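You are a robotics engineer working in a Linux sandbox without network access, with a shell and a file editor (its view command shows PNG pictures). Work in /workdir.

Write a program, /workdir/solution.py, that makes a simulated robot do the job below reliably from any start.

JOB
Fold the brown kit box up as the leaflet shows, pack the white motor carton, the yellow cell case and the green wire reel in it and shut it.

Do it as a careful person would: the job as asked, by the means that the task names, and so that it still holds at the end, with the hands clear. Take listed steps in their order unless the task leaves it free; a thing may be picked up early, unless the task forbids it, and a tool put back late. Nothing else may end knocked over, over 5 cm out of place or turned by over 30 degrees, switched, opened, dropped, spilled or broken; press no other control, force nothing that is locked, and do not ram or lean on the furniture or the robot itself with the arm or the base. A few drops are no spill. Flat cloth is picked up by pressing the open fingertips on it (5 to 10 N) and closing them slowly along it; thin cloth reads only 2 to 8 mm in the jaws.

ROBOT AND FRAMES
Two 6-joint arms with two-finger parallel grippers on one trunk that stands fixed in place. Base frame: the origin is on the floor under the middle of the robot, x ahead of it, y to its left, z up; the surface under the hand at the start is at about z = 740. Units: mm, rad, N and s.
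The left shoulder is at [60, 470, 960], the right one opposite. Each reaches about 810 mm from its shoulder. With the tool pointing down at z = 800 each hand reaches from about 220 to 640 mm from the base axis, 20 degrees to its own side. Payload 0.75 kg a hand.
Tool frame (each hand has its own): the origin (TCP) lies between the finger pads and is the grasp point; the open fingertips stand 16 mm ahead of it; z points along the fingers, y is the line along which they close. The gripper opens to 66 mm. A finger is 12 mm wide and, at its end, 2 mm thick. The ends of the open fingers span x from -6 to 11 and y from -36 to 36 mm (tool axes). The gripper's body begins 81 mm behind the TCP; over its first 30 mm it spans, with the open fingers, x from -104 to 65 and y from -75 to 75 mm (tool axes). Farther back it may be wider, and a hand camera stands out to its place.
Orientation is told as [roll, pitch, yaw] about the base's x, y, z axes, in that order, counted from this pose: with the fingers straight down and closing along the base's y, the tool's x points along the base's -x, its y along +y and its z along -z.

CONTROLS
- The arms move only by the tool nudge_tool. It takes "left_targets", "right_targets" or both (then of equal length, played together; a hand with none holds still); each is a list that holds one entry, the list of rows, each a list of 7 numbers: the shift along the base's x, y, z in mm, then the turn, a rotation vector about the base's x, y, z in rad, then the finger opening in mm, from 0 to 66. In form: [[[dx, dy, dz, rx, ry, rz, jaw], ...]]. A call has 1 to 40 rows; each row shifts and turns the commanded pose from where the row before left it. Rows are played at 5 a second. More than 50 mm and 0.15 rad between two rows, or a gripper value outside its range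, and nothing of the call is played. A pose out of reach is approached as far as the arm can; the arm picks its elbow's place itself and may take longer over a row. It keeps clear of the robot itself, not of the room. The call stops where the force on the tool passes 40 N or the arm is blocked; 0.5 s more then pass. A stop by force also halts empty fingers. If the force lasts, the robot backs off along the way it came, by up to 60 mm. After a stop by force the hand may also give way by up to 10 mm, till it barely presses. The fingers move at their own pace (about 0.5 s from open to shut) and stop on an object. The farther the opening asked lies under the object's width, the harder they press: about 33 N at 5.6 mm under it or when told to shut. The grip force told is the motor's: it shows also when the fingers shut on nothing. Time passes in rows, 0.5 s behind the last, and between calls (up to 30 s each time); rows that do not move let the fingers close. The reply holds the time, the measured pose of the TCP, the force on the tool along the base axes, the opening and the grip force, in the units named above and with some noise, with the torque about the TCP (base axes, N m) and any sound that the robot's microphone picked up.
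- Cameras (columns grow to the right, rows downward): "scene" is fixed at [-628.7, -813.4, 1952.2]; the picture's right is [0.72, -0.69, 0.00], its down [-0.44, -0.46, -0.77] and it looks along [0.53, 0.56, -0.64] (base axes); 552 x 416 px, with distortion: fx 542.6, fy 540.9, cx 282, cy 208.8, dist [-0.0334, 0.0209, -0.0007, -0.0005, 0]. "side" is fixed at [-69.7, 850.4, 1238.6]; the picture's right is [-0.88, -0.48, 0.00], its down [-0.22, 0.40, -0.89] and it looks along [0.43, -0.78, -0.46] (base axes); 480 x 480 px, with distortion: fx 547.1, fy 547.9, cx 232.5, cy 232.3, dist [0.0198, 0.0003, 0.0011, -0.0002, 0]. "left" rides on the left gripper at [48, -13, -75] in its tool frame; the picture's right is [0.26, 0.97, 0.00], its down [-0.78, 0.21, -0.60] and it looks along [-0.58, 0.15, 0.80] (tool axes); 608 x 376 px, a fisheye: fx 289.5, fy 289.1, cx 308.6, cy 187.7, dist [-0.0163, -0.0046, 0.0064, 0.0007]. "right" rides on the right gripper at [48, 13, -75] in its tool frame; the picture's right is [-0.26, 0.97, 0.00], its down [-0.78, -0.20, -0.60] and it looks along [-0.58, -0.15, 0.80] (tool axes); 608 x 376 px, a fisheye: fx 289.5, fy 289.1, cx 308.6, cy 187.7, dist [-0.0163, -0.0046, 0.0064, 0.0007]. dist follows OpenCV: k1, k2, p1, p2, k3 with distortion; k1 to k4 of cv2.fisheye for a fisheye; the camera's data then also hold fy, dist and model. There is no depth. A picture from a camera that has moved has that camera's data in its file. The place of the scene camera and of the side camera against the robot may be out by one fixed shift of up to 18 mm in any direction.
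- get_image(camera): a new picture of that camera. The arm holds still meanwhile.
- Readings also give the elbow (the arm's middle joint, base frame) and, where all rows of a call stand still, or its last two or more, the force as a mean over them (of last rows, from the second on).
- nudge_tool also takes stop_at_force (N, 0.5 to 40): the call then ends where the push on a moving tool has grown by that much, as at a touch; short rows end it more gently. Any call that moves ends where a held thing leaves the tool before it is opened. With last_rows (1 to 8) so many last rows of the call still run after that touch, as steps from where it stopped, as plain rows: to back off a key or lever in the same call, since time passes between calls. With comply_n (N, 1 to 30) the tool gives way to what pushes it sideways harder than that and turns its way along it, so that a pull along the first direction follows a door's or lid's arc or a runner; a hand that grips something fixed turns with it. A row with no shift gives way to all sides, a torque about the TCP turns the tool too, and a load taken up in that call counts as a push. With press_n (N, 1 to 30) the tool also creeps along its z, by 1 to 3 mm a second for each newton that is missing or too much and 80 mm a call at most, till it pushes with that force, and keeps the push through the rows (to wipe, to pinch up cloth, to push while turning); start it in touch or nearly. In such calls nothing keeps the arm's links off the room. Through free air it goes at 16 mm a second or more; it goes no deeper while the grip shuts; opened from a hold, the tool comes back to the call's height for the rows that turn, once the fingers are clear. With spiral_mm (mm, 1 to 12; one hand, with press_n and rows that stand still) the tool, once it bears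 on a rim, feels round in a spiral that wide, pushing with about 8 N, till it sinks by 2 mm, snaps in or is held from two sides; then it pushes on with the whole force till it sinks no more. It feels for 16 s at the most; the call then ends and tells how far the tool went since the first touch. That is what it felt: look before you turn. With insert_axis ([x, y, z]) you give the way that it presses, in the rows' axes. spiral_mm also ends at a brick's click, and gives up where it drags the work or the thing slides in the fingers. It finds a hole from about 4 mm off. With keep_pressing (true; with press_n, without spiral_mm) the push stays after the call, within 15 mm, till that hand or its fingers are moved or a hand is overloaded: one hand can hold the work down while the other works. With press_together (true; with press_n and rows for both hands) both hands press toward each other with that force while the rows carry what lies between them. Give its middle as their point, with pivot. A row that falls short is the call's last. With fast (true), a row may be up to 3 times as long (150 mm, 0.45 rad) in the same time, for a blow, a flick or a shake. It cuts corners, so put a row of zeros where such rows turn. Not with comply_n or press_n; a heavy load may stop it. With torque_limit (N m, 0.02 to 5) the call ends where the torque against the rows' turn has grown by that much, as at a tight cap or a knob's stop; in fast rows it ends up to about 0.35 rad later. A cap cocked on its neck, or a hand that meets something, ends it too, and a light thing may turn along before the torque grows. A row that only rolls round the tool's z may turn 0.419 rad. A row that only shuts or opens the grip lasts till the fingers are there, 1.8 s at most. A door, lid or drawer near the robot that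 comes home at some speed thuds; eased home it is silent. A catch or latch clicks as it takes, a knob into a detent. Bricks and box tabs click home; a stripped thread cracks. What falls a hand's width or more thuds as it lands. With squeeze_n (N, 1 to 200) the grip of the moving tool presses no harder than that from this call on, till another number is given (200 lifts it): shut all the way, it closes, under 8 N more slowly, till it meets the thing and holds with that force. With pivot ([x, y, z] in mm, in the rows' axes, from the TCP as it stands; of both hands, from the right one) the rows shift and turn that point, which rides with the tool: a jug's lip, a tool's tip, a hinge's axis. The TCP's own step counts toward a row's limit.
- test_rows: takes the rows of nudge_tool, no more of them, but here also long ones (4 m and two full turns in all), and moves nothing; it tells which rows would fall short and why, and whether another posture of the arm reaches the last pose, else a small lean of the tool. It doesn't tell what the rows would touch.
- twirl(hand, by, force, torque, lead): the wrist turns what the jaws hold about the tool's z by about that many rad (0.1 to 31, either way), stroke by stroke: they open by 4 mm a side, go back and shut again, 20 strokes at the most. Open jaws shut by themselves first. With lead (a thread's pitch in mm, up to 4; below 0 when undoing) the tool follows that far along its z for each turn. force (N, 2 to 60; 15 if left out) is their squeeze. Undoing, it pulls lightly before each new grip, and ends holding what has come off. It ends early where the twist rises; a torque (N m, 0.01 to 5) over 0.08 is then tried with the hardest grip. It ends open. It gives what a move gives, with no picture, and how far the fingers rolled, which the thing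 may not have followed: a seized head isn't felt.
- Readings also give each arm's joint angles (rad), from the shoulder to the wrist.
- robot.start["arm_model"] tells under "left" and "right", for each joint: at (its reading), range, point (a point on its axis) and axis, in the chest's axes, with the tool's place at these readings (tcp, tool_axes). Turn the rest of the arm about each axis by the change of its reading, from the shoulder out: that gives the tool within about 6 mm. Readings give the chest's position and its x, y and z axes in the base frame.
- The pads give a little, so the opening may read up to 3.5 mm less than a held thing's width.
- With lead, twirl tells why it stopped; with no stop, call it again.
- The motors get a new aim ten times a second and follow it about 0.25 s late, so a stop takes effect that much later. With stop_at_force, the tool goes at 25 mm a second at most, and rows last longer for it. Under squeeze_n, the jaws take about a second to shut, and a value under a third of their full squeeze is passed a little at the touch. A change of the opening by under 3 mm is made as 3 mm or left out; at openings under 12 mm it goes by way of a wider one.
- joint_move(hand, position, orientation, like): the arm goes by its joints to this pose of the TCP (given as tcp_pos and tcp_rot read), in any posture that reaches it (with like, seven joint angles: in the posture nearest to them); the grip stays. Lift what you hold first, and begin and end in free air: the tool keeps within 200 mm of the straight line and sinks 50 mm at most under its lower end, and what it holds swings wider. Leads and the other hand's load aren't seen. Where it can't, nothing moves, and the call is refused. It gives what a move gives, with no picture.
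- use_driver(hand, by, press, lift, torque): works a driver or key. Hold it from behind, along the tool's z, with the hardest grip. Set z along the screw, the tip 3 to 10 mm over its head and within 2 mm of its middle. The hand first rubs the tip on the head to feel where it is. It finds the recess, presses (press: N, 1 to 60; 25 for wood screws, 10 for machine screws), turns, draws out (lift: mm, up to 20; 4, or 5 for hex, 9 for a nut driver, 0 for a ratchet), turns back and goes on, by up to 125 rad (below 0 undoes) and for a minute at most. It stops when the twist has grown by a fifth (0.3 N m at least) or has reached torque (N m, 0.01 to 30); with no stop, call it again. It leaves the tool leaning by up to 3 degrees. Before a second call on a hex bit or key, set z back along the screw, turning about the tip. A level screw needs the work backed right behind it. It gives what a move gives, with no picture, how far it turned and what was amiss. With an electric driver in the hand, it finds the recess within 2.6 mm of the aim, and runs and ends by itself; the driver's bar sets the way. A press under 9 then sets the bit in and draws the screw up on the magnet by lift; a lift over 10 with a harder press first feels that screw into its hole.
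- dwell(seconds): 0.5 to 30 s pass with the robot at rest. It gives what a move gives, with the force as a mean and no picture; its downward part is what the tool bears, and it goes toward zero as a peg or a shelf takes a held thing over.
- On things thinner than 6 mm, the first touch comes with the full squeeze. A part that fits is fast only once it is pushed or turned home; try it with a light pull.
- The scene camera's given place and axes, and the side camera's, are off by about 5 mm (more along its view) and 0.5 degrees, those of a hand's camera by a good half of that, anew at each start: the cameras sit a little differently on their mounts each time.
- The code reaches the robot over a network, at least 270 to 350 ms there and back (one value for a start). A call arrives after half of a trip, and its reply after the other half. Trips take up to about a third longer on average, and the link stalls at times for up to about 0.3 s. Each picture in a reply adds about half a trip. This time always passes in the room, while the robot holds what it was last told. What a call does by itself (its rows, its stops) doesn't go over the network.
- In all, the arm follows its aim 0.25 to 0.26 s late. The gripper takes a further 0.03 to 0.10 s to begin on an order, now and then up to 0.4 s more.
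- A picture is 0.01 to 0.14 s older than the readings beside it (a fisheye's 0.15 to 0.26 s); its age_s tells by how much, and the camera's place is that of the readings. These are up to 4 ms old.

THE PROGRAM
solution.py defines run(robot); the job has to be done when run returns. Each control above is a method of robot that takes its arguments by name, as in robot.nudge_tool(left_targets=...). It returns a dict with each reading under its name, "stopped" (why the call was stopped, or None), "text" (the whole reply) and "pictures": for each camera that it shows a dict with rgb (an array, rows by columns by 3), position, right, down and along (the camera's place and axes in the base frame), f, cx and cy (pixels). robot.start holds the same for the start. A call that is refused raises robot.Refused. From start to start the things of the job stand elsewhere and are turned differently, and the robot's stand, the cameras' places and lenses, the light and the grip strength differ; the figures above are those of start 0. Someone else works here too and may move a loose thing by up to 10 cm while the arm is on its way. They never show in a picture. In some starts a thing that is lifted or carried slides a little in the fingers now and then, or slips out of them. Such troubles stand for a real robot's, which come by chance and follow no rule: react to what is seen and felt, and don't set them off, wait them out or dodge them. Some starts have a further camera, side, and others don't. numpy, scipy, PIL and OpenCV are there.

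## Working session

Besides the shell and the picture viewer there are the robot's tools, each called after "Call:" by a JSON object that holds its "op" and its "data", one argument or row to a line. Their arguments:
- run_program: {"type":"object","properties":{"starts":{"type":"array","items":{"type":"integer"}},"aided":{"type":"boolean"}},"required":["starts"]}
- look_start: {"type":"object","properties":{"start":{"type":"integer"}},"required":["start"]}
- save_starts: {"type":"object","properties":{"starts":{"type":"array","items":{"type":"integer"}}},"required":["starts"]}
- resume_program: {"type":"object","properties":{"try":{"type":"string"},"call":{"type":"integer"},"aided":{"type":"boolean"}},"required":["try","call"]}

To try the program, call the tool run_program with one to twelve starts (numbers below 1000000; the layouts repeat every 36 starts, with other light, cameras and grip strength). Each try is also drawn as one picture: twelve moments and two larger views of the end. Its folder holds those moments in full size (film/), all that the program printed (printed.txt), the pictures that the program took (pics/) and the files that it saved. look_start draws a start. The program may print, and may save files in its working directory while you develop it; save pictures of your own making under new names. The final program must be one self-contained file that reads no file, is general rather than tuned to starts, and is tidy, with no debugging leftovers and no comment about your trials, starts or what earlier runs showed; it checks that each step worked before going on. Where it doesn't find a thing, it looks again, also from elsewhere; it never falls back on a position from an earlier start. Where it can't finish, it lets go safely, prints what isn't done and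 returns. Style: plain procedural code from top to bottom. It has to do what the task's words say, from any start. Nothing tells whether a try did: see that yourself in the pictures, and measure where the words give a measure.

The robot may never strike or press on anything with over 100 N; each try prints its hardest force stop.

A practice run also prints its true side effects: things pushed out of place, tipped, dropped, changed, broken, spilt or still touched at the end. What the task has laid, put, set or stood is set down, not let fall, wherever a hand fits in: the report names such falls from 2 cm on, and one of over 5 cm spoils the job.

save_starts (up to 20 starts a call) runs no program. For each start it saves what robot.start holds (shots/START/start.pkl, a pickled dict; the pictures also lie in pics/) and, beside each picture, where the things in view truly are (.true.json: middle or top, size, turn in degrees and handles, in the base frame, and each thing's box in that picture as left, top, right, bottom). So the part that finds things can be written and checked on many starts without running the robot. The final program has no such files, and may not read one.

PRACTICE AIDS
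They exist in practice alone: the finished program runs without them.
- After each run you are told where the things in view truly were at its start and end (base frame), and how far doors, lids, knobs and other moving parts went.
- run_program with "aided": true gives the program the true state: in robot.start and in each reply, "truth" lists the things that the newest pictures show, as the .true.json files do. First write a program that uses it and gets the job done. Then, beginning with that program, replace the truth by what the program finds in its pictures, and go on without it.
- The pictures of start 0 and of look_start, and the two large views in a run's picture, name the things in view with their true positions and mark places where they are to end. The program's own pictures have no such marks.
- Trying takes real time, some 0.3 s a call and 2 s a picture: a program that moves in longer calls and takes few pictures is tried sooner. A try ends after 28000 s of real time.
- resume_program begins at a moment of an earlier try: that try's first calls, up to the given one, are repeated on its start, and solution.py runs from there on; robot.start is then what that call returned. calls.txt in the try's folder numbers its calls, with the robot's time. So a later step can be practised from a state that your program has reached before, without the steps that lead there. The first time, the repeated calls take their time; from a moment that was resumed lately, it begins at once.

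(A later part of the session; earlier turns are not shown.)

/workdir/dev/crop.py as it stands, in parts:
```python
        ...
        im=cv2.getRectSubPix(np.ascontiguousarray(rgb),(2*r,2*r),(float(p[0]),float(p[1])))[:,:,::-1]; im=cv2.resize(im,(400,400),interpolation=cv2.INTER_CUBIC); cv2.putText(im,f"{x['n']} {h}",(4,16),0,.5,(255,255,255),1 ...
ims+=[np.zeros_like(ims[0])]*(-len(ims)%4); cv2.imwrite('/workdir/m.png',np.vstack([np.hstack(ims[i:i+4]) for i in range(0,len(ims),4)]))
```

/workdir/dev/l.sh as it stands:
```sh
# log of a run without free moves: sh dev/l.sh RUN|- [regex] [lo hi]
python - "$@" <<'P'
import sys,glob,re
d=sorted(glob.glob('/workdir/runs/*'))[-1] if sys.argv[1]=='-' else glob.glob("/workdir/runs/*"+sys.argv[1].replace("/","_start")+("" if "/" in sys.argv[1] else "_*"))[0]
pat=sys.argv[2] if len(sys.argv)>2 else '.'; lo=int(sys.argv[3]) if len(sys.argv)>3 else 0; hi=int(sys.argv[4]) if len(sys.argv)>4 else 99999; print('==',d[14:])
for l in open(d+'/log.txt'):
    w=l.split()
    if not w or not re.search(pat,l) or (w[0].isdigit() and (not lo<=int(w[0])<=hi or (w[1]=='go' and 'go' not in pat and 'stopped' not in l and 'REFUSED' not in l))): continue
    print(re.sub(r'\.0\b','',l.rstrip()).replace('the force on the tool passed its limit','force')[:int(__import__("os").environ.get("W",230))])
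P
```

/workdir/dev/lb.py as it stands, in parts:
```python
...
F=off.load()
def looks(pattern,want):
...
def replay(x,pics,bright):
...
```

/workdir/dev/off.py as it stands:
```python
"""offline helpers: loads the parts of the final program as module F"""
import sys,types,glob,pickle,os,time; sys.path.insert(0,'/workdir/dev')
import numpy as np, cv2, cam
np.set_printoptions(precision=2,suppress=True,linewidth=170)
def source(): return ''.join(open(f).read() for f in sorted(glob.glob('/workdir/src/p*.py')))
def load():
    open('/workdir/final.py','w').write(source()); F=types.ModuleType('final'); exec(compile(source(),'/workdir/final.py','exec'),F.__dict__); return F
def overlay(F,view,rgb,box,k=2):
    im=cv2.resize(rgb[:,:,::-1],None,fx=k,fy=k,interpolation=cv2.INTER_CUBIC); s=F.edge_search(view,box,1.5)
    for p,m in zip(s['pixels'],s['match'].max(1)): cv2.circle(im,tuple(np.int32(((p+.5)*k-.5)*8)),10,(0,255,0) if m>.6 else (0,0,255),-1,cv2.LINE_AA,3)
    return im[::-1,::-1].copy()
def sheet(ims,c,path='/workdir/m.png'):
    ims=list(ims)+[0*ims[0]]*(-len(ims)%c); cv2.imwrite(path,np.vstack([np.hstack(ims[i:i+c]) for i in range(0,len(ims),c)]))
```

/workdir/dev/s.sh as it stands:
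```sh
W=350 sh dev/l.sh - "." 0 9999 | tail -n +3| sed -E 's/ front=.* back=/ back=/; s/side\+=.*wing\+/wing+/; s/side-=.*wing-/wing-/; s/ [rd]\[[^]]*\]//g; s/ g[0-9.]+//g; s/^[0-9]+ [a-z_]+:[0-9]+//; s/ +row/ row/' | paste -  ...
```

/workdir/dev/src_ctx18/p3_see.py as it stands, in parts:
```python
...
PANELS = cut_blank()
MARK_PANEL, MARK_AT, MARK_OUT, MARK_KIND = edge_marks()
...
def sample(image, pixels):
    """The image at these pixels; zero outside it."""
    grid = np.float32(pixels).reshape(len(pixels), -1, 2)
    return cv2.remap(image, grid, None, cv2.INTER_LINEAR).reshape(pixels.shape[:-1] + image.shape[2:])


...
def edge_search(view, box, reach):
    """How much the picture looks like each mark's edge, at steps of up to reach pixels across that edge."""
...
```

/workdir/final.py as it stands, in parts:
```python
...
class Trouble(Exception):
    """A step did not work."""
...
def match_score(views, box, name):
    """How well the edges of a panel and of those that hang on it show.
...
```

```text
truly, at the start (base frame, mm): brown kit box middle [381.0, 94.0, 741.0], turned -173.0 degrees; white motor carton middle [355.0, 332.0, 755.0], turned 76.0 degrees; brown kit box inside top [381.0, 92.0, 743.0], turned -173.0 degrees; yellow cell case middle [362.0, -436.0, 751.0], turned -22.0 degrees; green wire reel middle [327.0, 449.0, 754.0], turned -23.0 degrees; brown kit box inner wall middle [361.0, 264.0, 741.0], turned to 0.0 degrees (shut 90.0, open 0.0); brown kit box wall top middle [364.0, 237.0, 741.0], turned to -0.0 degrees (shut 90.0, open 0.0); brown kit box right back ear middle [284.0, -34.0, 741.0], turned to 0.0 degrees (shut 90.0, open 0.0); brown kit box front wall middle [367.0, 209.0, 741.0], turned to -0.0 degrees (shut 90.0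, open 0.0); brown kit box right front ear middle [257.0, 197.0, 741.0], turned to -0.0 degrees (shut 90.0, open 0.0); brown kit box right lid wing middle [307.0, -147.0, 741.0], turned to 0.0 degrees (shut 90.0, open 0.0); brown kit box back wall middle [394.0, -22.0, 741.0], turned to -0.0 degrees (shut 90.0, open 0.0); brown kit box left front ear middle [477.0, 223.0, 741.0], turned to -0.0 degrees (shut 90.0, open 0.0); brown kit box right side middle [270.0, 81.0, 741.0], turned to 0.0 degrees (shut 90.0, open 0.0); brown kit box lid middle [407.0, -132.0, 741.0], turned to 0.0 degrees (shut 90.0, open 0.0); brown kit box left side middle [491.0, 106.0, 741.0], turned to 0.0 degrees (shut 90.0, open 0.0)
truly, at the end (base frame, mm): brown kit box middle [461.0, 11.0, 741.0], turned 90.0 degrees; white motor carton middle [477.0, 45.0, 758.0], turned 0.0 degrees; brown kit box inside top [459.0, 11.0, 743.0], turned 90.0 degrees; yellow cell case middle [482.0, -21.0, 754.0], turned 180.0 degrees; green wire reel middle [407.0, 10.0, 757.0], turned -22.0 degrees; brown kit box right lid wing middle [459.0, 94.0, 769.0], turned to 87.9 degrees (shut 90.0, open 0.0); brown kit box right side middle [461.0, 98.0, 766.0], turned to 90.4 degrees (shut 90.0, open 0.0); brown kit box left lid wing middle [459.0, -71.0, 769.0], turned to 88.1 degrees (shut 90.0, open 0.0); brown kit box left side middle [461.0, -74.0, 766.0], turned to 91.3 degrees (shut 90.0, open 0.0); brown kit box right back ear middle [373.0, 70.0, 766.0], turned to 89.6 degrees (shut 90.0, open 0.0); brown kit box left back ear middle [373.0, -47.0, 765.0], turned to 89.6 degrees (shut 90.0, open 0.0); brown kit box lid middle [456.0, 11.0, 788.0], turned to 91.7 degrees (shut 90.0, open 0.0);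 brown kit box right front ear middle [550.0, 68.0, 766.0], turned to 89.6 degrees (shut 90.0, open 0.0); brown kit box left front ear middle [549.0, -45.0, 765.0], turned to 89.6 degrees (shut 90.0, open 0.0); brown kit box back wall middle [369.0, 12.0, 766.0], turned to 89.9 degrees (shut 90.0, open 0.0); brown kit box wall top middle [550.0, 11.0, 791.0], turned to 87.1 degrees (shut 90.0, open 0.0)
truly, parts that move: brown kit box inner wall turns from 90 (shut) to 0 (open) degrees: 0 at the start, 0 to 137.7 on the way, 92.1 at the end; brown kit box wall top turns from 90 (shut) to 0 (open) degrees: -0 at the start, -0.1 to 94.1 on the way, 87.1 at the end; brown kit box right back ear turns from 90 (shut) to 0 (open) degrees: 0 at the start, -74.4 to 154.1 on the way, 89.6 at the end; brown kit box front wall turns from 90 (shut) to 0 (open) degrees: -0 at the start, -6 to 90.7 on the way, 89.4 at the end; brown kit box right front ear turns from 90 (shut) to 0 (open) degrees: -0 at the start, -74.5 to 154.1 on the way, 89.6 at the end; brown kit box right lid wing turns from 90 (shut) to 0 (open) degrees: 0 at the start, 0 to 134 on the way, 87.9 at the end; brown kit box back wall turns from 90 (shut) to 0 (open) degrees: -0 at the start, -2.2 to 90.5 on the way, 89.9 at the end; brown kit box left front ear turns from 90 (shut) to 0 (open) degrees: -0 at the start, -74.3 to 155.1 on the way, 89.6 at the end
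packing the cell case: the cell case is not in the fingers
The box is folded, packed and shut.

start 22: the program ran to its end; ended at 1395 s after 729 calls; force stops 0; side effects: none; picture: runs/120_start22/film.png
truly, at the start (base frame, mm): brown kit box middle [459.0, 155.0, 741.0], turned -173.0 degrees; white motor carton middle [367.0, 404.0, 755.0], turned 84.0 degrees; brown kit box inside top [459.0, 153.0, 743.0], turned -173.0 degrees; yellow cell case middle [476.0, -411.0, 751.0], turned 143.0 degrees; green wire reel middle [454.0, 404.0, 754.0], turned 111.0 degrees; brown kit box right lid wing middle [388.0, -87.0, 741.0], turned to 0.0 degrees (shut 90.0, open 0.0); brown kit box right back ear middle [364.0, 26.0, 741.0], turned to 0.0 degrees (shut 90.0, open 0.0); brown kit box lid middle [488.0, -71.0, 741.0], turned to 0.0 degrees (shut 90.0, open 0.0); brown kit box back wall middle [474.0, 39.0, 741.0], turned to -0.0 degrees (shut 90.0, open 0.0); brown kit box lid flap middle [502.0, -176.0, 741.0], turned to 0.0 degrees (shut 90.0, open 0.0); brown kit box right side middle [349.0, 140.0, 741.0], turned to 0.0 degrees (shut 90.0, open 0.0); brown kit box inner wall middle [437.0, 325.0, 741.0], turned to 0.0 degrees (shut 90.0, open 0.0); brown kit box wall top middle [440.0, 298.0, 741.0], turned to -0.0 degrees (shut 90.0, open 0.0); brown kit box front wall middle [444.0, 270.0, 741.0], turned to -0.0 degrees (shut 90.0, open 0.0); brown kit box left lid wing middle [589.0, -61.0, 741.0], turned to 0.0 degrees (shut 90.0, open 0.0); brown kit box left front ear middle [554.0, 286.0, 741.0], turned to -0.0 degrees (shut 90.0, open 0.0)
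truly, at the end (base frame, mm): brown kit box middle [472.0, 16.0, 741.0], turned 91.0 degrees; white motor carton middle [490.0, 47.0, 758.0], turned 1.0 degrees; brown kit box inside top [471.0, 16.0, 743.0], turned 91.0 degrees; yellow cell case middle [484.0, -18.0, 754.0], turned 0.0 degrees; green wire reel middle [417.0, 16.0, 757.0], turned 127.0 degrees; brown kit box right lid wing middle [467.0, 98.0, 769.0], turned to 88.0 degrees (shut 90.0, open 0.0); brown kit box right side middle [470.0, 102.0, 766.0], turned to 90.7 degrees (shut 90.0, open 0.0); brown kit box left lid wing middle [472.0, -67.0, 769.0], turned to 88.1 degrees (shut 90.0, open 0.0); brown kit box left side middle [474.0, -70.0, 766.0], turned to 91.2 degrees (shut 90.0, open 0.0); brown kit box right back ear middle [382.0, 72.0, 766.0], turned to 89.6 degrees (shut 90.0, open 0.0); brown kit box left back ear middle [385.0, -45.0, 765.0], turned to 89.6 degrees (shut 90.0, open 0.0); brown kit box right front ear middle [559.0, 75.0, 766.0], turned to 89.6 degrees (shut 90.0, open 0.0); brown kit box lid middle [467.0, 16.0, 788.0], turned to 92.2 degrees (shut 90.0, open 0.0); brown kit box left front ear middle [562.0, -39.0, 765.0], turned to 89.6 degrees (shut 90.0, open 0.0); brown kit box back wall middle [381.0, 13.0, 766.0], turned to 89.6 degrees (shut 90.0, open 0.0); brown kit box wall top middle [561.0, 18.0, 791.0], turned to 87.8 degrees (shut 90.0, open 0.0)
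truly, parts that move: brown kit box right lid wing turns from 90 (shut) to 0 (open) degrees: 0 at the start, 0 to 131.9 on the way, 88 at the end; brown kit box right back ear turns from 90 (shut) to 0 (open) degrees: 0 at the start, -69.8 to 154.9 on the way, 89.6 at the end; brown kit box lid turns from 90 (shut) to 0 (open) degrees: 0 at the start, -1.1 to 92.2 on the way, 92.2 at the end; brown kit box back wall turns from 90 (shut) to 0 (open) degrees: -0 at the start, -2.2 to 90.5 on the way, 89.6 at the end; brown kit box lid flap turns from 90 (shut) to 0 (open) degrees: 0 at the start, 0 to 169.4 on the way, 98.3 at the end; brown kit box right side turns from 90 (shut) to 0 (open) degrees: 0 at the start, 0 to 158.2 on the way, 90.7 at the end; brown kit box inner wall turns from 90 (shut) to 0 (open) degrees: 0 at the start, 0 to 140.4 on the way, 91.3 at the end; brown kit box wall top turns from 90 (shut) to 0 (open) degrees: -0 at the start, -0.1 to 94.1 on the way, 87.8 at the end
folding the wing+ panel: a finger is caught short of the wing+ panel
packing the cell case: the cell case is not in the fingers
The box is folded, packed and shut.
```

```bash
cd /workdir; W=300 sh dev/l.sh 120/20 "LOOK \('wing" 0 9999 | sed -E 's/ front=.* wing\+/ wing+/; s/side-=.*//' | head -20; for r in runs/1[12][0-9]_*; do echo -n "$(grep -h "LOOK ('wing" $r/log.txt | grep -oE "wing.=[^ ]*" | tail -2| tr '\n' ' ')|"; done; cat > /tmp/t.py <<'E'
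from lb import *
for name,x,pics,bright in looks('120_start20',lambda x:x['changed']==('wing+',)):
    l0=F.likely_folds
    def lf(views,box,name):
        G=l0(views,box,name); print('located',[round(box[k]-x['true'][k],1) for k in('x','y')],x['true'][name])
        print(' '.join(f"{g[name]:.0f}:{F.match_score(views,g,name):.0f}" for g in G))
        for v in views: print('  ',' '.join(f"{F.match_score([v],g,name):.0f}" for g in G))
        return G
    F.likely_folds=lf; replay(x,pics,bright)
    im=[cv2.imdecode(y['pic']['rgb'],1)[...,::-1] for y in pics]; cv2.imwrite('/workdir/m.png',np.vstack([np.hstack(im[:2]),np.hstack(im[2:])])); break
E
cd dev; echo; PYTHONPATH=.:$PYTHONPATH python /tmp/t.py
```

```text
== 120_start20
447 LOOK ('wing+',) [398.6 165.6 180.3] err [4.3 1.7 -0.1] wing+=61/76 
468 LOOK ('wing+',) [398.6 165.6 180.3] err [4.3 1.9 -0.1] wing+=59/84 
489 LOOK ('wing+',) [398.6 165.5 180.3] err [4.5 1.9 -0.1] wing+=59/86 
510 LOOK ('wing+',) [398.6 165.4 180.3] err [4.4 1.9 -0.1] wing+=59/86 
531 LOOK ('wing+',) [398.6 165.4 180.3] err [4.4 2.2 -0.1] wing+=59/86 
552 LOOK ('wing+',) [398.6 165.5 180.3] err [4.2 1.9 -0] wing+=59/86 
573 LOOK ('wing+',) [398.6 165.5 180.3] err [4.5 1.9 -0.1] wing+=59/86 
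594 LOOK ('wing+',) [398.6 165.5 180.3] err [4 1.8 0] wing+=59/86 
615 LOOK ('wing+',) [398.6 165.5 180.3] err [4.3 2 -0] wing+=58/86 
636 LOOK ('wing+',) [398.6 165.6 180.3] err [4.3 1.9 0] wing+=58/87 
657 LOOK ('wing+',) [398.6 165.6 180.3] err [4.3 1.8 0] wing+=58/87 
678 LOOK ('wing+',) [398.6 165.5 180.3] err [4.3 1.9 0] wing+=59/87 
wing+=74/72 wing-=74/75 |||wing+=74/74 wing-=77/0? |wing+=78/74 wing-=76/0? ||wing+=76/77 wing-=79/79 |wing+=77/74 wing-=77/0? |wing+=74/74 wing-=75/73 |wing+=76/75 wing-=75/76 |wing+=78/77 wing-=76/76 |wing+=77/76 wing-=77/77 |wing+=78/75 wing-=76/77 |wing+=77/76 wing-=77/76 |wing+=78/76 wing-=76/75 |wing+=75/75 wing-=76/76 |wing+=75/75 wing-=74/74 |wing+=76/76 wing-=77/76 |wing+=76/74 wing-=76/75 |wing+=77/75 wing-=77/76 |wing+=76/75 wing-=72/73 |||||||wing+=77/76 wing-=75/75 |wing+=76/74 wing-=78/79 |wing+=72/74 wing-=78/77 |wing+=77/75 wing-=79/77 |wing+=77/77 wing-=78/78 |wing+=75/74 wing-=79/79 |wing+=73/71 wing-=77/76 |wing+=58/87 wing+=59/87 |wing+=75/76 wing-=76/74 |wing+=75/75 wing-=77/76 |
located [np.float64(4.3), np.float64(1.7)] 75.6
0:28 3:27 6:55 9:54 12:53 15:53 18:53 21:52 24:47 27:40 30:43 33:44 36:46 39:47 42:51 45:52 48:55 51:60 54:65 57:68 60:67 63:61 66:55 69:58 72:65 75:62 78:59 81:52 84:34 87:28 90:27 93:27 96:27
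   11 11 19 18 18 18 18 17 13 8 10 11 11 11 11 9 10 11 13 13 11 8 5 4 2 0 0 1 2 4 6 9 12
   8 8 15 15 15 15 15 14 12 9 9 9 9 9 9 8 7 9 11 13 14 12 8 5 3 1 0 1 2 5 8 10 10
   7 7 13 13 13 13 13 13 13 14 14 15 15 15 16 19 20 21 21 23 23 22 23 28 29 30 30 26 13 8 4 3 2
   2 2 8 8 8 8 8 8 9 9 9 9 10 12 15 16 17 19 19 19 19 20 18 22 31 30 29 24 16 11 8 5 2
```

View /workdir/m.png

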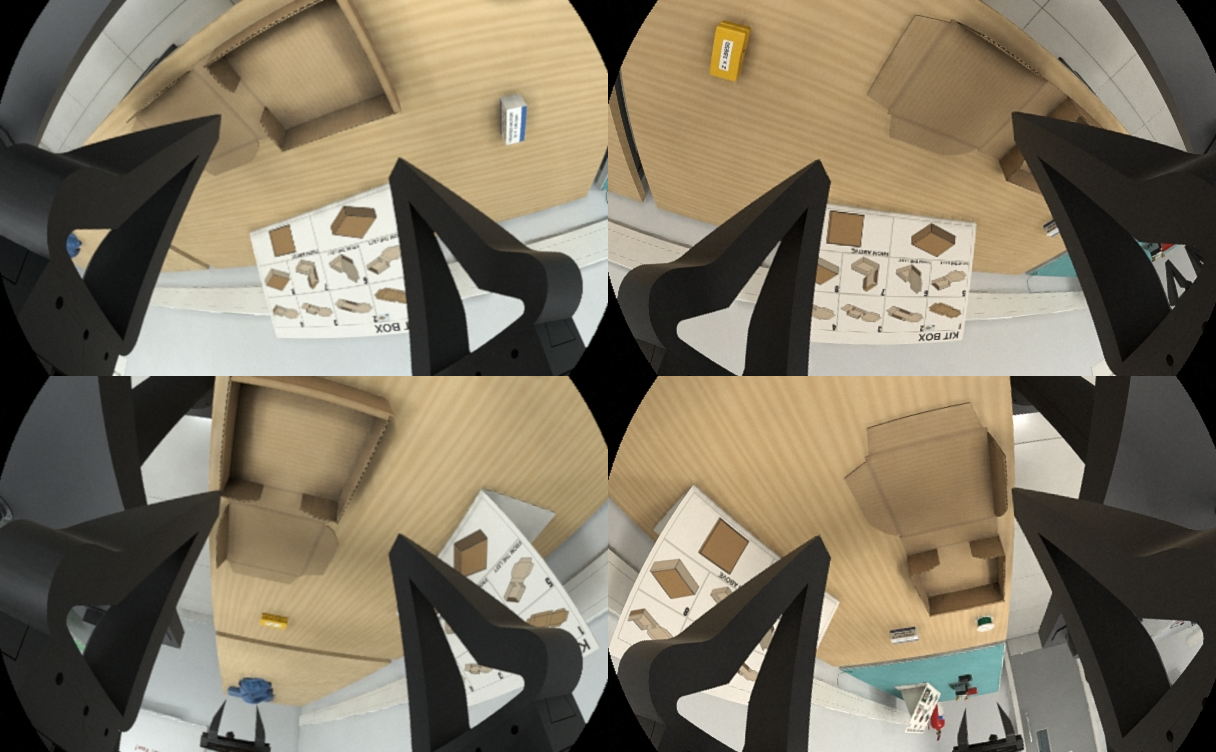

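```bash
cd /workdir; sed -n 84,150p src/p3_see.py; cat > dev/mk_flaps.py <<'E'
from lb import *
out=[]
for pat in sys.argv[2:]:
  for run,x,pics,bright in looks(pat,lambda x:x['changed'] and x['changed'][0] not in('back','front') and x['true']):
    l0=F.likely_folds
    def lf(views,box,name):
        G=l0(views,box,name); family=[name]
        for other,panel in F.PANELS.items(): family+=[other]*(panel[0] in family)
        own=np.isin(F.MARK_PANEL,[list(F.PANELS).index(m) for m in family]); D=[]
        if name==x['changed'][0]:
          for g in G:
            d=[]
            for i,v in enumerate(views):
                s=F.edge_search(v,g,1.5); k=own[s['keep']]
                d.append(np.c_[s['match'].max(1),s['flat'],s['facing'],F.sample(v['brown'],s['pixels']+5*s['across']),F.sample(v['brown'],s['pixels']-5*s['across']),np.full(len(k),i),F.MARK_KIND[s['keep']]=='h'][k])
            D.append(np.float32(np.concatenate(d)))
          out.append(dict(run=run,n=x['n'],name=name,true=x['true'][name],fresh=name in x['fresh'],expect=x['before'][name],angles=np.array([g[name] for g in G]),D=D))
        raise F.Trouble()
    F.likely_folds=lf; replay(x,pics,bright); F.likely_folds=l0
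pickle.dump(out,open(sys.argv[1],'wb'))
E
cd dev; ls ../runs/*/rec.pkl | cut -d/ -f3 | cut -c1-3 | uniq -c | tr '\n' ' '; export PYTHONPATH=.:$PYTHONPATH; time (python mk_flaps.py ../cache/fl1.pkl '120_*' '112_start[0-2]*' & python mk_flaps.py ../cache/fl2.pkl '113_*' '112_start[3-9]*'; wait)
```

```text
# ---------------------------------------------------------------- pictures

def nominal_mount(hand):
    """The camera's place and axes in the tool frame; in the mirrored world its axes are mirrored too."""
    real = SIDE[hand] * LINK['mirror']
    flip = np.diag([1, LINK['mirror'], 1])
    return flip @ [48.2, -12.85 * real, -75.1], flip @ turn('z', 90 - 14.85 * real) @ turn('x', -36.62)


def camera_pose(hand, q, calibration):
    """Where the camera truly is: the calibration holds six joint offsets and the mount's shift and turn."""
    tcp, tool = forward(hand, q + calibration[:6])
    place, axes = nominal_mount(hand)
    return tcp + tool @ (place + calibration[6:9]), tool @ rotation(calibration[9:]) @ axes


def project(view, points):
    ray = (points - view['eye']) @ view['axes']
    radius = np.hypot(ray[..., 0], ray[..., 1]) + 1e-9
    angle = np.minimum(np.arctan2(radius, ray[..., 2]), 1.5)
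    scale = angle * np.polyval(np.r_[view['dist'][::-1], 1], angle ** 2) / radius
    return ray[..., :2] * scale[..., None] * view['focal'] + view['centre']


def sample(image, pixels):
    """The image at these pixels; zero outside it."""
    grid = np.float32(pixels).reshape(len(pixels), -1, 2)
    return cv2.remap(image, grid, None, cv2.INTER_LINEAR).reshape(pixels.shape[:-1] + image.shape[2:])


def table_points(xs, ys, z=TABLE):
    return np.stack(np.meshgrid(xs, ys, [z], indexing='ij'), -1)[:, :, 0]


def make_view(hand, picture):
    """A picture with its camera's true pose."""
    flip = np.diag([1, LINK['mirror'], 1])
    place, axes = nominal_mount(hand)
    tool = flip @ np.array([picture['right'], picture['down'], picture['along']]).T @ axes.T
    q = inverse(hand, flip @ picture['position'] - tool @ place, tool, ARM[hand]['q'])
    eye, axes = camera_pose(hand, q, ARM[hand]['calibration'])
    return {'hand': hand, 'q': q, 'eye': eye, 'axes': axes, 'rgb': picture['rgb'], 'dist': np.array(picture['dist']),
            'focal': (picture['f'], picture['fy']), 'centre': (picture['cx'], picture['cy'])}


def filtered(view):
    """A copy of the view with its colours against the table's, masks for what is in the clear, and edge filters."""
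    def derivative(image, blur, dx, dy):
        return cv2.Sobel(cv2.GaussianBlur(image, (0, 0), blur), -1, dx, dy, ksize=3) / (8 if dx + dy == 1 else 4)

    arm, logs = ARM[view['hand']], np.log(np.float32(view['rgb']) + 4)
    red, green, blue = cv2.split(cv2.GaussianBlur(logs, (0, 0), 0.9))
    colours = np.dstack([(red + green + blue) / 3, red - blue, red + blue - 2 * green])
    if 'table' not in arm:
        seen = sample(colours, project(view, table_points(np.arange(300, 560, 8), np.arange(-460, 500, 8))))
        arm['table'] = np.median(seen[seen[..., 0] > np.percentile(seen[..., 0], 98) - 0.7], 0)
    light, warmth, hue = cv2.split(np.float32(colours - arm['table']))

    arm['brightest'] = np.maximum(arm['brightest'], light + warmth)     # what has always been dark is the gripper
    clear = cv2.erode(np.float32(arm['brightest'] > -0.9), np.ones((9, 9)), borderValue=0)
    brown = np.float32((np.abs(warmth) < 0.22) & (light > -1.1))
    brown = cv2.erode(cv2.morphologyEx(brown, cv2.MORPH_CLOSE, np.ones((7, 7))), np.ones((9, 9))) * clear

    grey = logs.mean(2)
    slopes = np.dstack([derivative(image, blur, *order) for image, blur in ((grey, 0.8), (hue, 1.3))
                        for order in ((1, 0), (0, 1))])
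    return {**view, 'light': light, 'warmth': warmth, 'hue': hue, 'clear': clear, 'brown': brown, 'slopes': slopes,
      1 007       1 008       1 009       1 010       1 011       1 012       1 013       1 014       1 015       1 016       1 017       1 018       1 019       1 020       1 021       1 022       1 023       1 024       1 025       1 026       1 027       1 028       1 029       1 030       1 031       1 032       1 033       1 034       1 035       1 036       1 037       1 038       1 039       1 040       1 041       1 042       1 043       1 044       1 045       1 046       1 047       1 048       1 049       1 050       1 051       1 052       1 053       1 054       1 055       3 056       1 057       1 058       3 059       1 060       2 061       1 062       1 063       1 064       1 065       1 066       2 067       1 068       1 069       1 070       1 071       1 072       1 073       1 074       1 075       1 076       2 077       1 078       1 079       1 080       1 081       1 082       1 083       1 084       1 085       1 086       3 087       1 088       1 089       1 090       1 091       1 092       4 093       8 094       8 095       1 098      10 099      10 101       1 102       1 103       1 104       1 105      10 106       1 111      10 112      10 113       1 114       1 115       1 116       1 117       1 118       1 119      10 120 Traceback (most recent call last):
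  File "/workdir/dev/mk_flaps.py", line 4, in <module>
    for run,x,pics,bright in looks(pat,lambda x:x['changed'] and x['changed'][0] not in('back','front') and x['true']):
                             ~~~~~^^^^^^^^^^^^^^^^^^^^^^^^^^^^^^^^^^^^^^^^^^^^^^^^^^^^^^^^^^^^^^^^^^^^^^^^^^^^^^^^^^^^
  File "/workdir/dev/lb.py", line 7, in looks
    rec=pickle.load(open(d+'/rec.pkl','rb')); bright=[x for x in rec if x['kind']=='mark'][0]['bright']
                                                     ~~~~~~~~~~~~~~~~~~~~~~~~~~~~~~~~~~~~~^^^
IndexError: list index out of range

real	1m34.254s
user	2m34.988s
sys	0m1.441s
```

```bash
cd /workdir; ls dev | head -100; ls -la dev/cache 2>/dev/null; cat dev/mk_flaps.py; cat dev/lb.py
```

```text
N
__pycache__
ang.sh
base.py
boxm.py
cache.py
cal2.py
cal3.py
cal4.py
cal5.py
cam.py
coll.py
crop.py
ctl.py
dry.py
dry2.py
e.py
e1.py
e2.py
ed.py
ev.py
ev.sh
evb.py
fing.py
fk1.py
fk2.py
fk3.py
flatfit.py
fpred.py
fr.py
harness.py
it.py
it2.py
l.sh
l2.sh
l3.sh
layouts.py
lb.py
lg.py
ll.sh
looks.py
mk_flaps.py
mock.py
off.py
ov.py
p6_old.txt
pins2.py
pins3.py
pinsearch.py
prim.py
prim_055.py
prim_old.py
reach.py
resid.py
rf.py
rob.py
s.sh
sf.py
sf2.py
sheet.py
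sight.pkl
src_ctx12
src_ctx13
src_ctx14
src_ctx15
src_ctx16
src_ctx17
src_ctx18
t.py
trim.py
trim2.py
trim3.py
trim4.py
trim5.py
trim6.py
wrapper.py
x1.py
x13.py
from lb import *
out=[]
for pat in sys.argv[2:]:
  for run,x,pics,bright in looks(pat,lambda x:x['changed'] and x['changed'][0] not in('back','front') and x['true']):
    l0=F.likely_folds
    def lf(views,box,name):
        G=l0(views,box,name); family=[name]
        for other,panel in F.PANELS.items(): family+=[other]*(panel[0] in family)
        own=np.isin(F.MARK_PANEL,[list(F.PANELS).index(m) for m in family]); D=[]
        if name==x['changed'][0]:
          for g in G:
            d=[]
            for i,v in enumerate(views):
                s=F.edge_search(v,g,1.5); k=own[s['keep']]
                d.append(np.c_[s['match'].max(1),s['flat'],s['facing'],F.sample(v['brown'],s['pixels']+5*s['across']),F.sample(v['brown'],s['pixels']-5*s['across']),np.full(len(k),i),F.MARK_KIND[s['keep']]=='h'][k])
            D.append(np.float32(np.concatenate(d)))
          out.append(dict(run=run,n=x['n'],name=name,true=x['true'][name],fresh=name in x['fresh'],expect=x['before'][name],angles=np.array([g[name] for g in G]),D=D))
        raise F.Trouble()
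    F.likely_folds=lf; replay(x,pics,bright); F.likely_folds=l0
pickle.dump(out,open(sys.argv[1],'wb'))
"""re-run look() offline on recorded looks: python lb.py glob changed"""
import off,pickle,sys,glob,time
import numpy as np, cv2
F=off.load()
def looks(pattern,want):
    for d in sorted(glob.glob('/workdir/runs/'+pattern)):
        rec=pickle.load(open(d+'/rec.pkl','rb')); bright=[x for x in rec if x['kind']=='mark'][0]['bright']
        for i,x in enumerate(rec):
            if x['kind']=='look' and want(x):
                pics=[]
                for y in rec[i-1::-1]:
                    if y['kind']=='pic': pics.insert(0,y)
                    if len(pics)==(4 if x['changed'] else 2): break
                yield d[14:],x,pics,bright
def replay(x,pics,bright):
    st=pics[0]['st']; F.LINK.update(mirror=st['mirror'],seen=x['seen']); F.BOX.clear(); F.BOX.update(x['before']); V=[]
    for y in pics:
        for g in F.SIDE: F.ARM[g]=dict(y['st']['ARM'][g],brightest=bright[g])
        p=dict(y['pic']); p['rgb']=cv2.imdecode(p['rgb'],1); V.append(F.make_view(F.real(y['cam']),p))
    it=iter(V*9); F.travel=lambda *a:None; F.take_picture=lambda h:next(it); F.post=lambda *a:None
    try: F.look(*x['changed'])
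    except F.Trouble as e: return None
    return dict(F.BOX)
if __name__=='__main__':
    for name,x,pics,bright in looks(sys.argv[1],lambda x:x['changed']==('back',) and not 750<x['n']<2000*(sys.argv[1]=='113_start6')):
        b=replay(x,pics,bright); t=x['true']; a=x['after']
        f=lambda b:'none' if not b else '%5.1f %5.1f %3.0f %3.0f'%(b['x']-t['x'],b['y']-t['y'],b['back'],b['lid'])
        print(name,x['n'],'true %3.0f %3.0f'%(t['back'],t['lid']),'| was',f(a),'| now',f(b),flush=True)
```

```bash
cd /workdir; cat src/p5_look.py
```

```text
# ---------------------------------------------------------------- looking

def both_pictures(spots, toward, tilt, distance):
    travel({hand: watching(hand, spots[hand], toward * SIDE[hand], tilt, distance) for hand in SIDE})
    return [take_picture(hand) for hand in SIDE]


def survey():
    """Finds the flat blank on the table, roughly, looking again from elsewhere if need be."""
    views = []
    for x, y, tilt in ((370, 170, 0), (430, 120, 10), (360, 260, -6)):
        views += map(filtered, both_pictures({hand: (x, y * SIDE[hand]) for hand in SIDE}, 0, tilt, 390))
        for guess in blank_guesses(views):
            fits = [blank_in_view(view, guess) for view in views[-2:]]
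            box, _, found, _ = max(fits, key=lambda fit: fit[2] / (fit[3] + 20))
            if any(fit[2] > 0.84 * fit[3] + 5 for fit in fits):
                BOX.clear()
                BOX.update(dict.fromkeys(list(PANELS)[1:], 0.0), x=box['x'], y=box['y'], yaw=box['yaw'])
                return views
    raise Trouble('the flat box was not found')


def fingertip_pixels(view, calibration):
    """Where the outer corners of the open fingertips show, if the camera sits on its mount as the calibration says."""
    place, axes = nominal_mount(view['hand'])
    on_mount = {**view, 'eye': place + calibration[6:9], 'axes': rotation(calibration[9:]) @ axes}
    return project(on_mount, np.array([[7.3, 34.1, 16.1], [7.3, -34.1, 16.1]]))


def fingertips_seen(view):
    """The same corners in the part of the picture that has always been dark."""
    dark, usual = np.argwhere(ARM[view['hand']]['brightest'] < -0.9)[:, ::-1], fingertip_pixels(view, np.zeros(12))
    corners = []
    for corner, opposite in (usual, usual[::-1]):
        near = dark[np.linalg.norm(dark - corner, axis=1) < 45]
        out = near @ unit(unit(opposite - corner) - [0, 0.8])
        corners.append(near[out > out.max() - 1].mean(0))
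    return np.array(corners)


def apparent_pose(view, calibration, place):
    """The pose in which a view, placed as it is, shows the blank, if this calibration and place are the true ones."""
    eye, axes = camera_pose(view['hand'], view['q'], calibration)
    error = view['axes'] @ axes.T
    middle = view['eye'] + error @ (np.r_[place[:2], TABLE + 1.5] - eye) - [0, 0, TABLE + 1.5]
    return np.r_[middle, Rotation.from_matrix(error @ turn('z', place[2])).as_euler('XYZ', degrees=True)]


def solve_calibration(views):
    """Fits both arms' joint offsets, their cameras' mounts and the blank's place; tells how well each view agrees."""
    sightings = []
    for view in views:
        box, information, found, count = blank_in_view(filtered(view), BOX)
        if found > 0.82 * count + 5:
            spread = np.linalg.inv(information + np.eye(6) * 1e-4) * 2 + np.diag([0.5, 0.5, 0.5, 0.1, 0.1, 0.1]) ** 2
            pose = np.array([box[name] for name in ('x', 'y', 'z', 'roll', 'pitch', 'yaw')])
            sightings.append((view, pose, np.linalg.inv(np.linalg.cholesky(spread))))
    usual = np.tile([0.03] * 3 + [0.05] * 3 + [2.5] * 3 + [0.005] * 3, 2)
    fingers = {view['hand']: (view, fingertips_seen(view)) for view in views[:2]}

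    def misfits(numbers):
        arms = dict(zip(SIDE, (numbers[:24] * usual).reshape(2, 12)))
        errors = [apparent_pose(view, arms[view['hand']], numbers[24:]) - pose for view, pose, _ in sightings]
        tips = [(fingertip_pixels(view, arms[hand]) - seen).ravel() / 0.2 for hand, (view, seen) in fingers.items()]
        return np.concatenate([numbers[:24], *tips] + [weigh @ np.r_[error[:5], wrapped(error[5])]
                                                       for error, (_, _, weigh) in zip(errors, sightings)])

    result = least_squares(misfits, np.r_[np.zeros(24), BOX['x'], BOX['y'], BOX['yaw']], loss='soft_l1', f_scale=2)
    BOX.update(zip(('x', 'y', 'yaw'), result.x[24:]))
    for hand, calibration in zip(SIDE, (result.x[:24] * usual).reshape(2, 12)):
        ARM[hand]['calibration'] = calibration
    for view in views:
        view['eye'], view['axes'] = camera_pose(view['hand'], view['q'], ARM[view['hand']]['calibration'])
    return [(view['hand'], np.sqrt(np.mean(error ** 2)))
            for (view, _, _), error in zip(sightings, result.fun[32:].reshape(-1, 6))]


def calibrate():
    """Looks at the flat blank in many postures to learn where the fingertips truly are. Returns the views."""
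    postures = ((0, -22, 0, 250), (-45, 0, 0, 300), (-90, 32, 0, 270), (-100, 0, 0, 220), (-90, 25, -90, 250),
                (0, 15, 0, 210), (-90, 25, 90, 250), (50, -15, 0, 260), (100, 0, 0, 230), (70, 25, 0, 260))
    for _ in range(3):
        views = survey()
        if abs(wrapped(BOX['yaw'])) < 90:
            take_over(-LINK['mirror'])
            views = survey()
        ends = {'left': world([0, -20, 0]), 'right': world([0, 190, 0])}
        for hand, s in SIDE.items():
            travel({OTHER[hand]: watching(OTHER[hand], (420, -400 * s), 0, 10, 330)})
            views.append(take_picture(OTHER[hand]))
            spot = np.clip(ends[hand][0], 370, 470), s * np.clip(s * ends[hand][1], 40, 220)
            for toward, tilt, roll, distance in postures:
                pose = watching(hand, spot, toward * s, tilt, distance, roll * s)
                if comfortable(hand, *pose[:2]) and pose[0][0] > 285:
                    travel({hand: pose})
                    views.append(take_picture(hand))
        solve_calibration(views)
        agreeing = [hand for hand, misfit in solve_calibration(views) if misfit < 2.5]
        if min(agreeing.count(hand) for hand in SIDE) >= 6:
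            LINK['seen'] = dict(BOX)
            return views
    raise Trouble('the cameras could not be calibrated on the flat box')


def post(hand, toward=90):
    """Where a hand waits, out of the other's way and with the box in view."""
    return watching(hand, (410, 10 + 140 * SIDE[hand]), -toward * SIDE[hand], 18, 400)


def poses_between(start, goal, step=6):
    """The box's places along a slide to the goal."""
    shift = {'x': goal['x'] - start['x'], 'y': goal['y'] - start['y'], 'yaw': wrapped(goal['yaw'] - start['yaw'])}
    count = int((np.hypot(shift['x'], shift['y']) + 2 * abs(shift['yaw'])) / step) + 1
    return [{key: start[key] + k * shift[key] for key in shift} for k in np.linspace(0, 1, count + 1)[1:]]


def match_score(views, box, name):
    """How well the edges of a panel and of those that hang on it show.

    Flat edges count less, as shadows look like them; so does a closed front wall, which the bare ears resemble.
    """
    family, score = [name], 0
    for other, panel in PANELS.items():
        family += [other] * (panel[0] in family)
    own = np.isin(MARK_PANEL, [list(PANELS).index(member) for member in family])
    for view in views:
        search = edge_search(view, box, 1.5)
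        matches = search['match'].max(1).clip(0, 1.4 - 0.4 * search['flat']) - 0.55
        score += matches @ (own[search['keep']] * np.minimum(search['facing'] / 0.25, 1) ** 2)
    return score * (0.4 if name == 'front' and box[name] > 80 else 1)


def likely_folds(views, box, name):
    """How a crease may stand; the front wall's three creases go together, as do back wall, lid and wings."""
    if name == 'front':
        names = 'front', 'top', 'inner'
        keys = [(0, 0, 0), (0, 1, 15), (15, 15, 40), (44, 52, 58), (52, 38, 78), (90, 86, 94)]
    elif name == 'back':
        names = 'back', 'lid', 'wing+', 'wing-'
        keys = [(*key, *wings) for key in ((0, 0), (18, 8), (37, 17), (45, 28), (48, 40), (65, 42))
                for wings in ((box['wing+'], box['wing-']), (25, 25))] + [(90, lid, 88, 88) for lid in (56, 71, 80, 90)]
    else:
        return [{**box, name: angle} for angle in np.arange(-48.0 if 'ear' in name else 0.0, 97, 3)]
    guesses = [{**box, **dict(zip(names, key))} for key in keys]
    if name == 'back':      # a lid that stands elsewhere than thought draws the whole box aside
        guesses = [fit_box(views, guess, {'x': 10, 'y': 10}, (14, 7))[0] for guess in guesses]
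    return [fit_box(views, guess, dict.fromkeys(names, 4), (10, 6, 3))[0] for guess in guesses]


def locate(views):
    """The box where it should be, else on its way there, else anywhere near; and the share of its edges that show."""
    steps = sorted(np.mgrid[-100:101:50, -100:101:50, -22:23:22].reshape(3, -1).T, key=np.linalg.norm)
    around = [{key: BOX[key] + change for key, change in zip(('x', 'y', 'yaw'), step)} for step in steps]
    best = BOX, 0
    for place in around[:1] + poses_between(BOX, LINK['seen'], 30) + around[1:]:
        box, _, found, count = fit_box(views, {**BOX, **place}, {'x': 20, 'y': 20, 'yaw': 6}, (24, 12, 6, 3))
        best = max(best, (box, found / (count + 10)), key=lambda fit: fit[1])
        if best[1] > 0.83:
            break
    return best


def look(*changed):
    """Sees the box from both sides and updates its place and its creases; the named creases may stand anyhow."""
    for headings in ((45, 90) if changed else (90,), (20, 60, 90)):
        views = []
        for toward in headings:
            travel({hand: post(hand, toward) for hand in SIDE})
            views += [filtered(take_picture(hand)) for hand in SIDE]
        box = locate(views)[0]
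        for name in changed:
            box = max(likely_folds(views, box, name), key=lambda guess: match_score(views, guess, name))
        creases = [name for name in list(PANELS)[1:] if abs(box[name] - BOX[name]) > 0 or name in changed]
        spread = {'x': 10, 'y': 10, 'yaw': 3, **{name: 2 for name in creases if abs(box[name]) > 20}}
        box, _, found, count = fit_box(views, box, spread, (6, 3))
        if found > 0.75 * count:
            LINK['seen'] = dict(box)
            BOX.update(box)
            return
    raise Trouble('the box is not to be seen')


def glance(hand):
    """Corrects the box's place from where this hand stands."""
    box, _, found, count = fit_box([filtered(take_picture(hand))], BOX, {'x': 6, 'y': 6, 'yaw': 1}, (16, 8, 4, 3))
    if found < 0.7 * count:
        raise Trouble('the box is not where it was')
    BOX.update(box)
```

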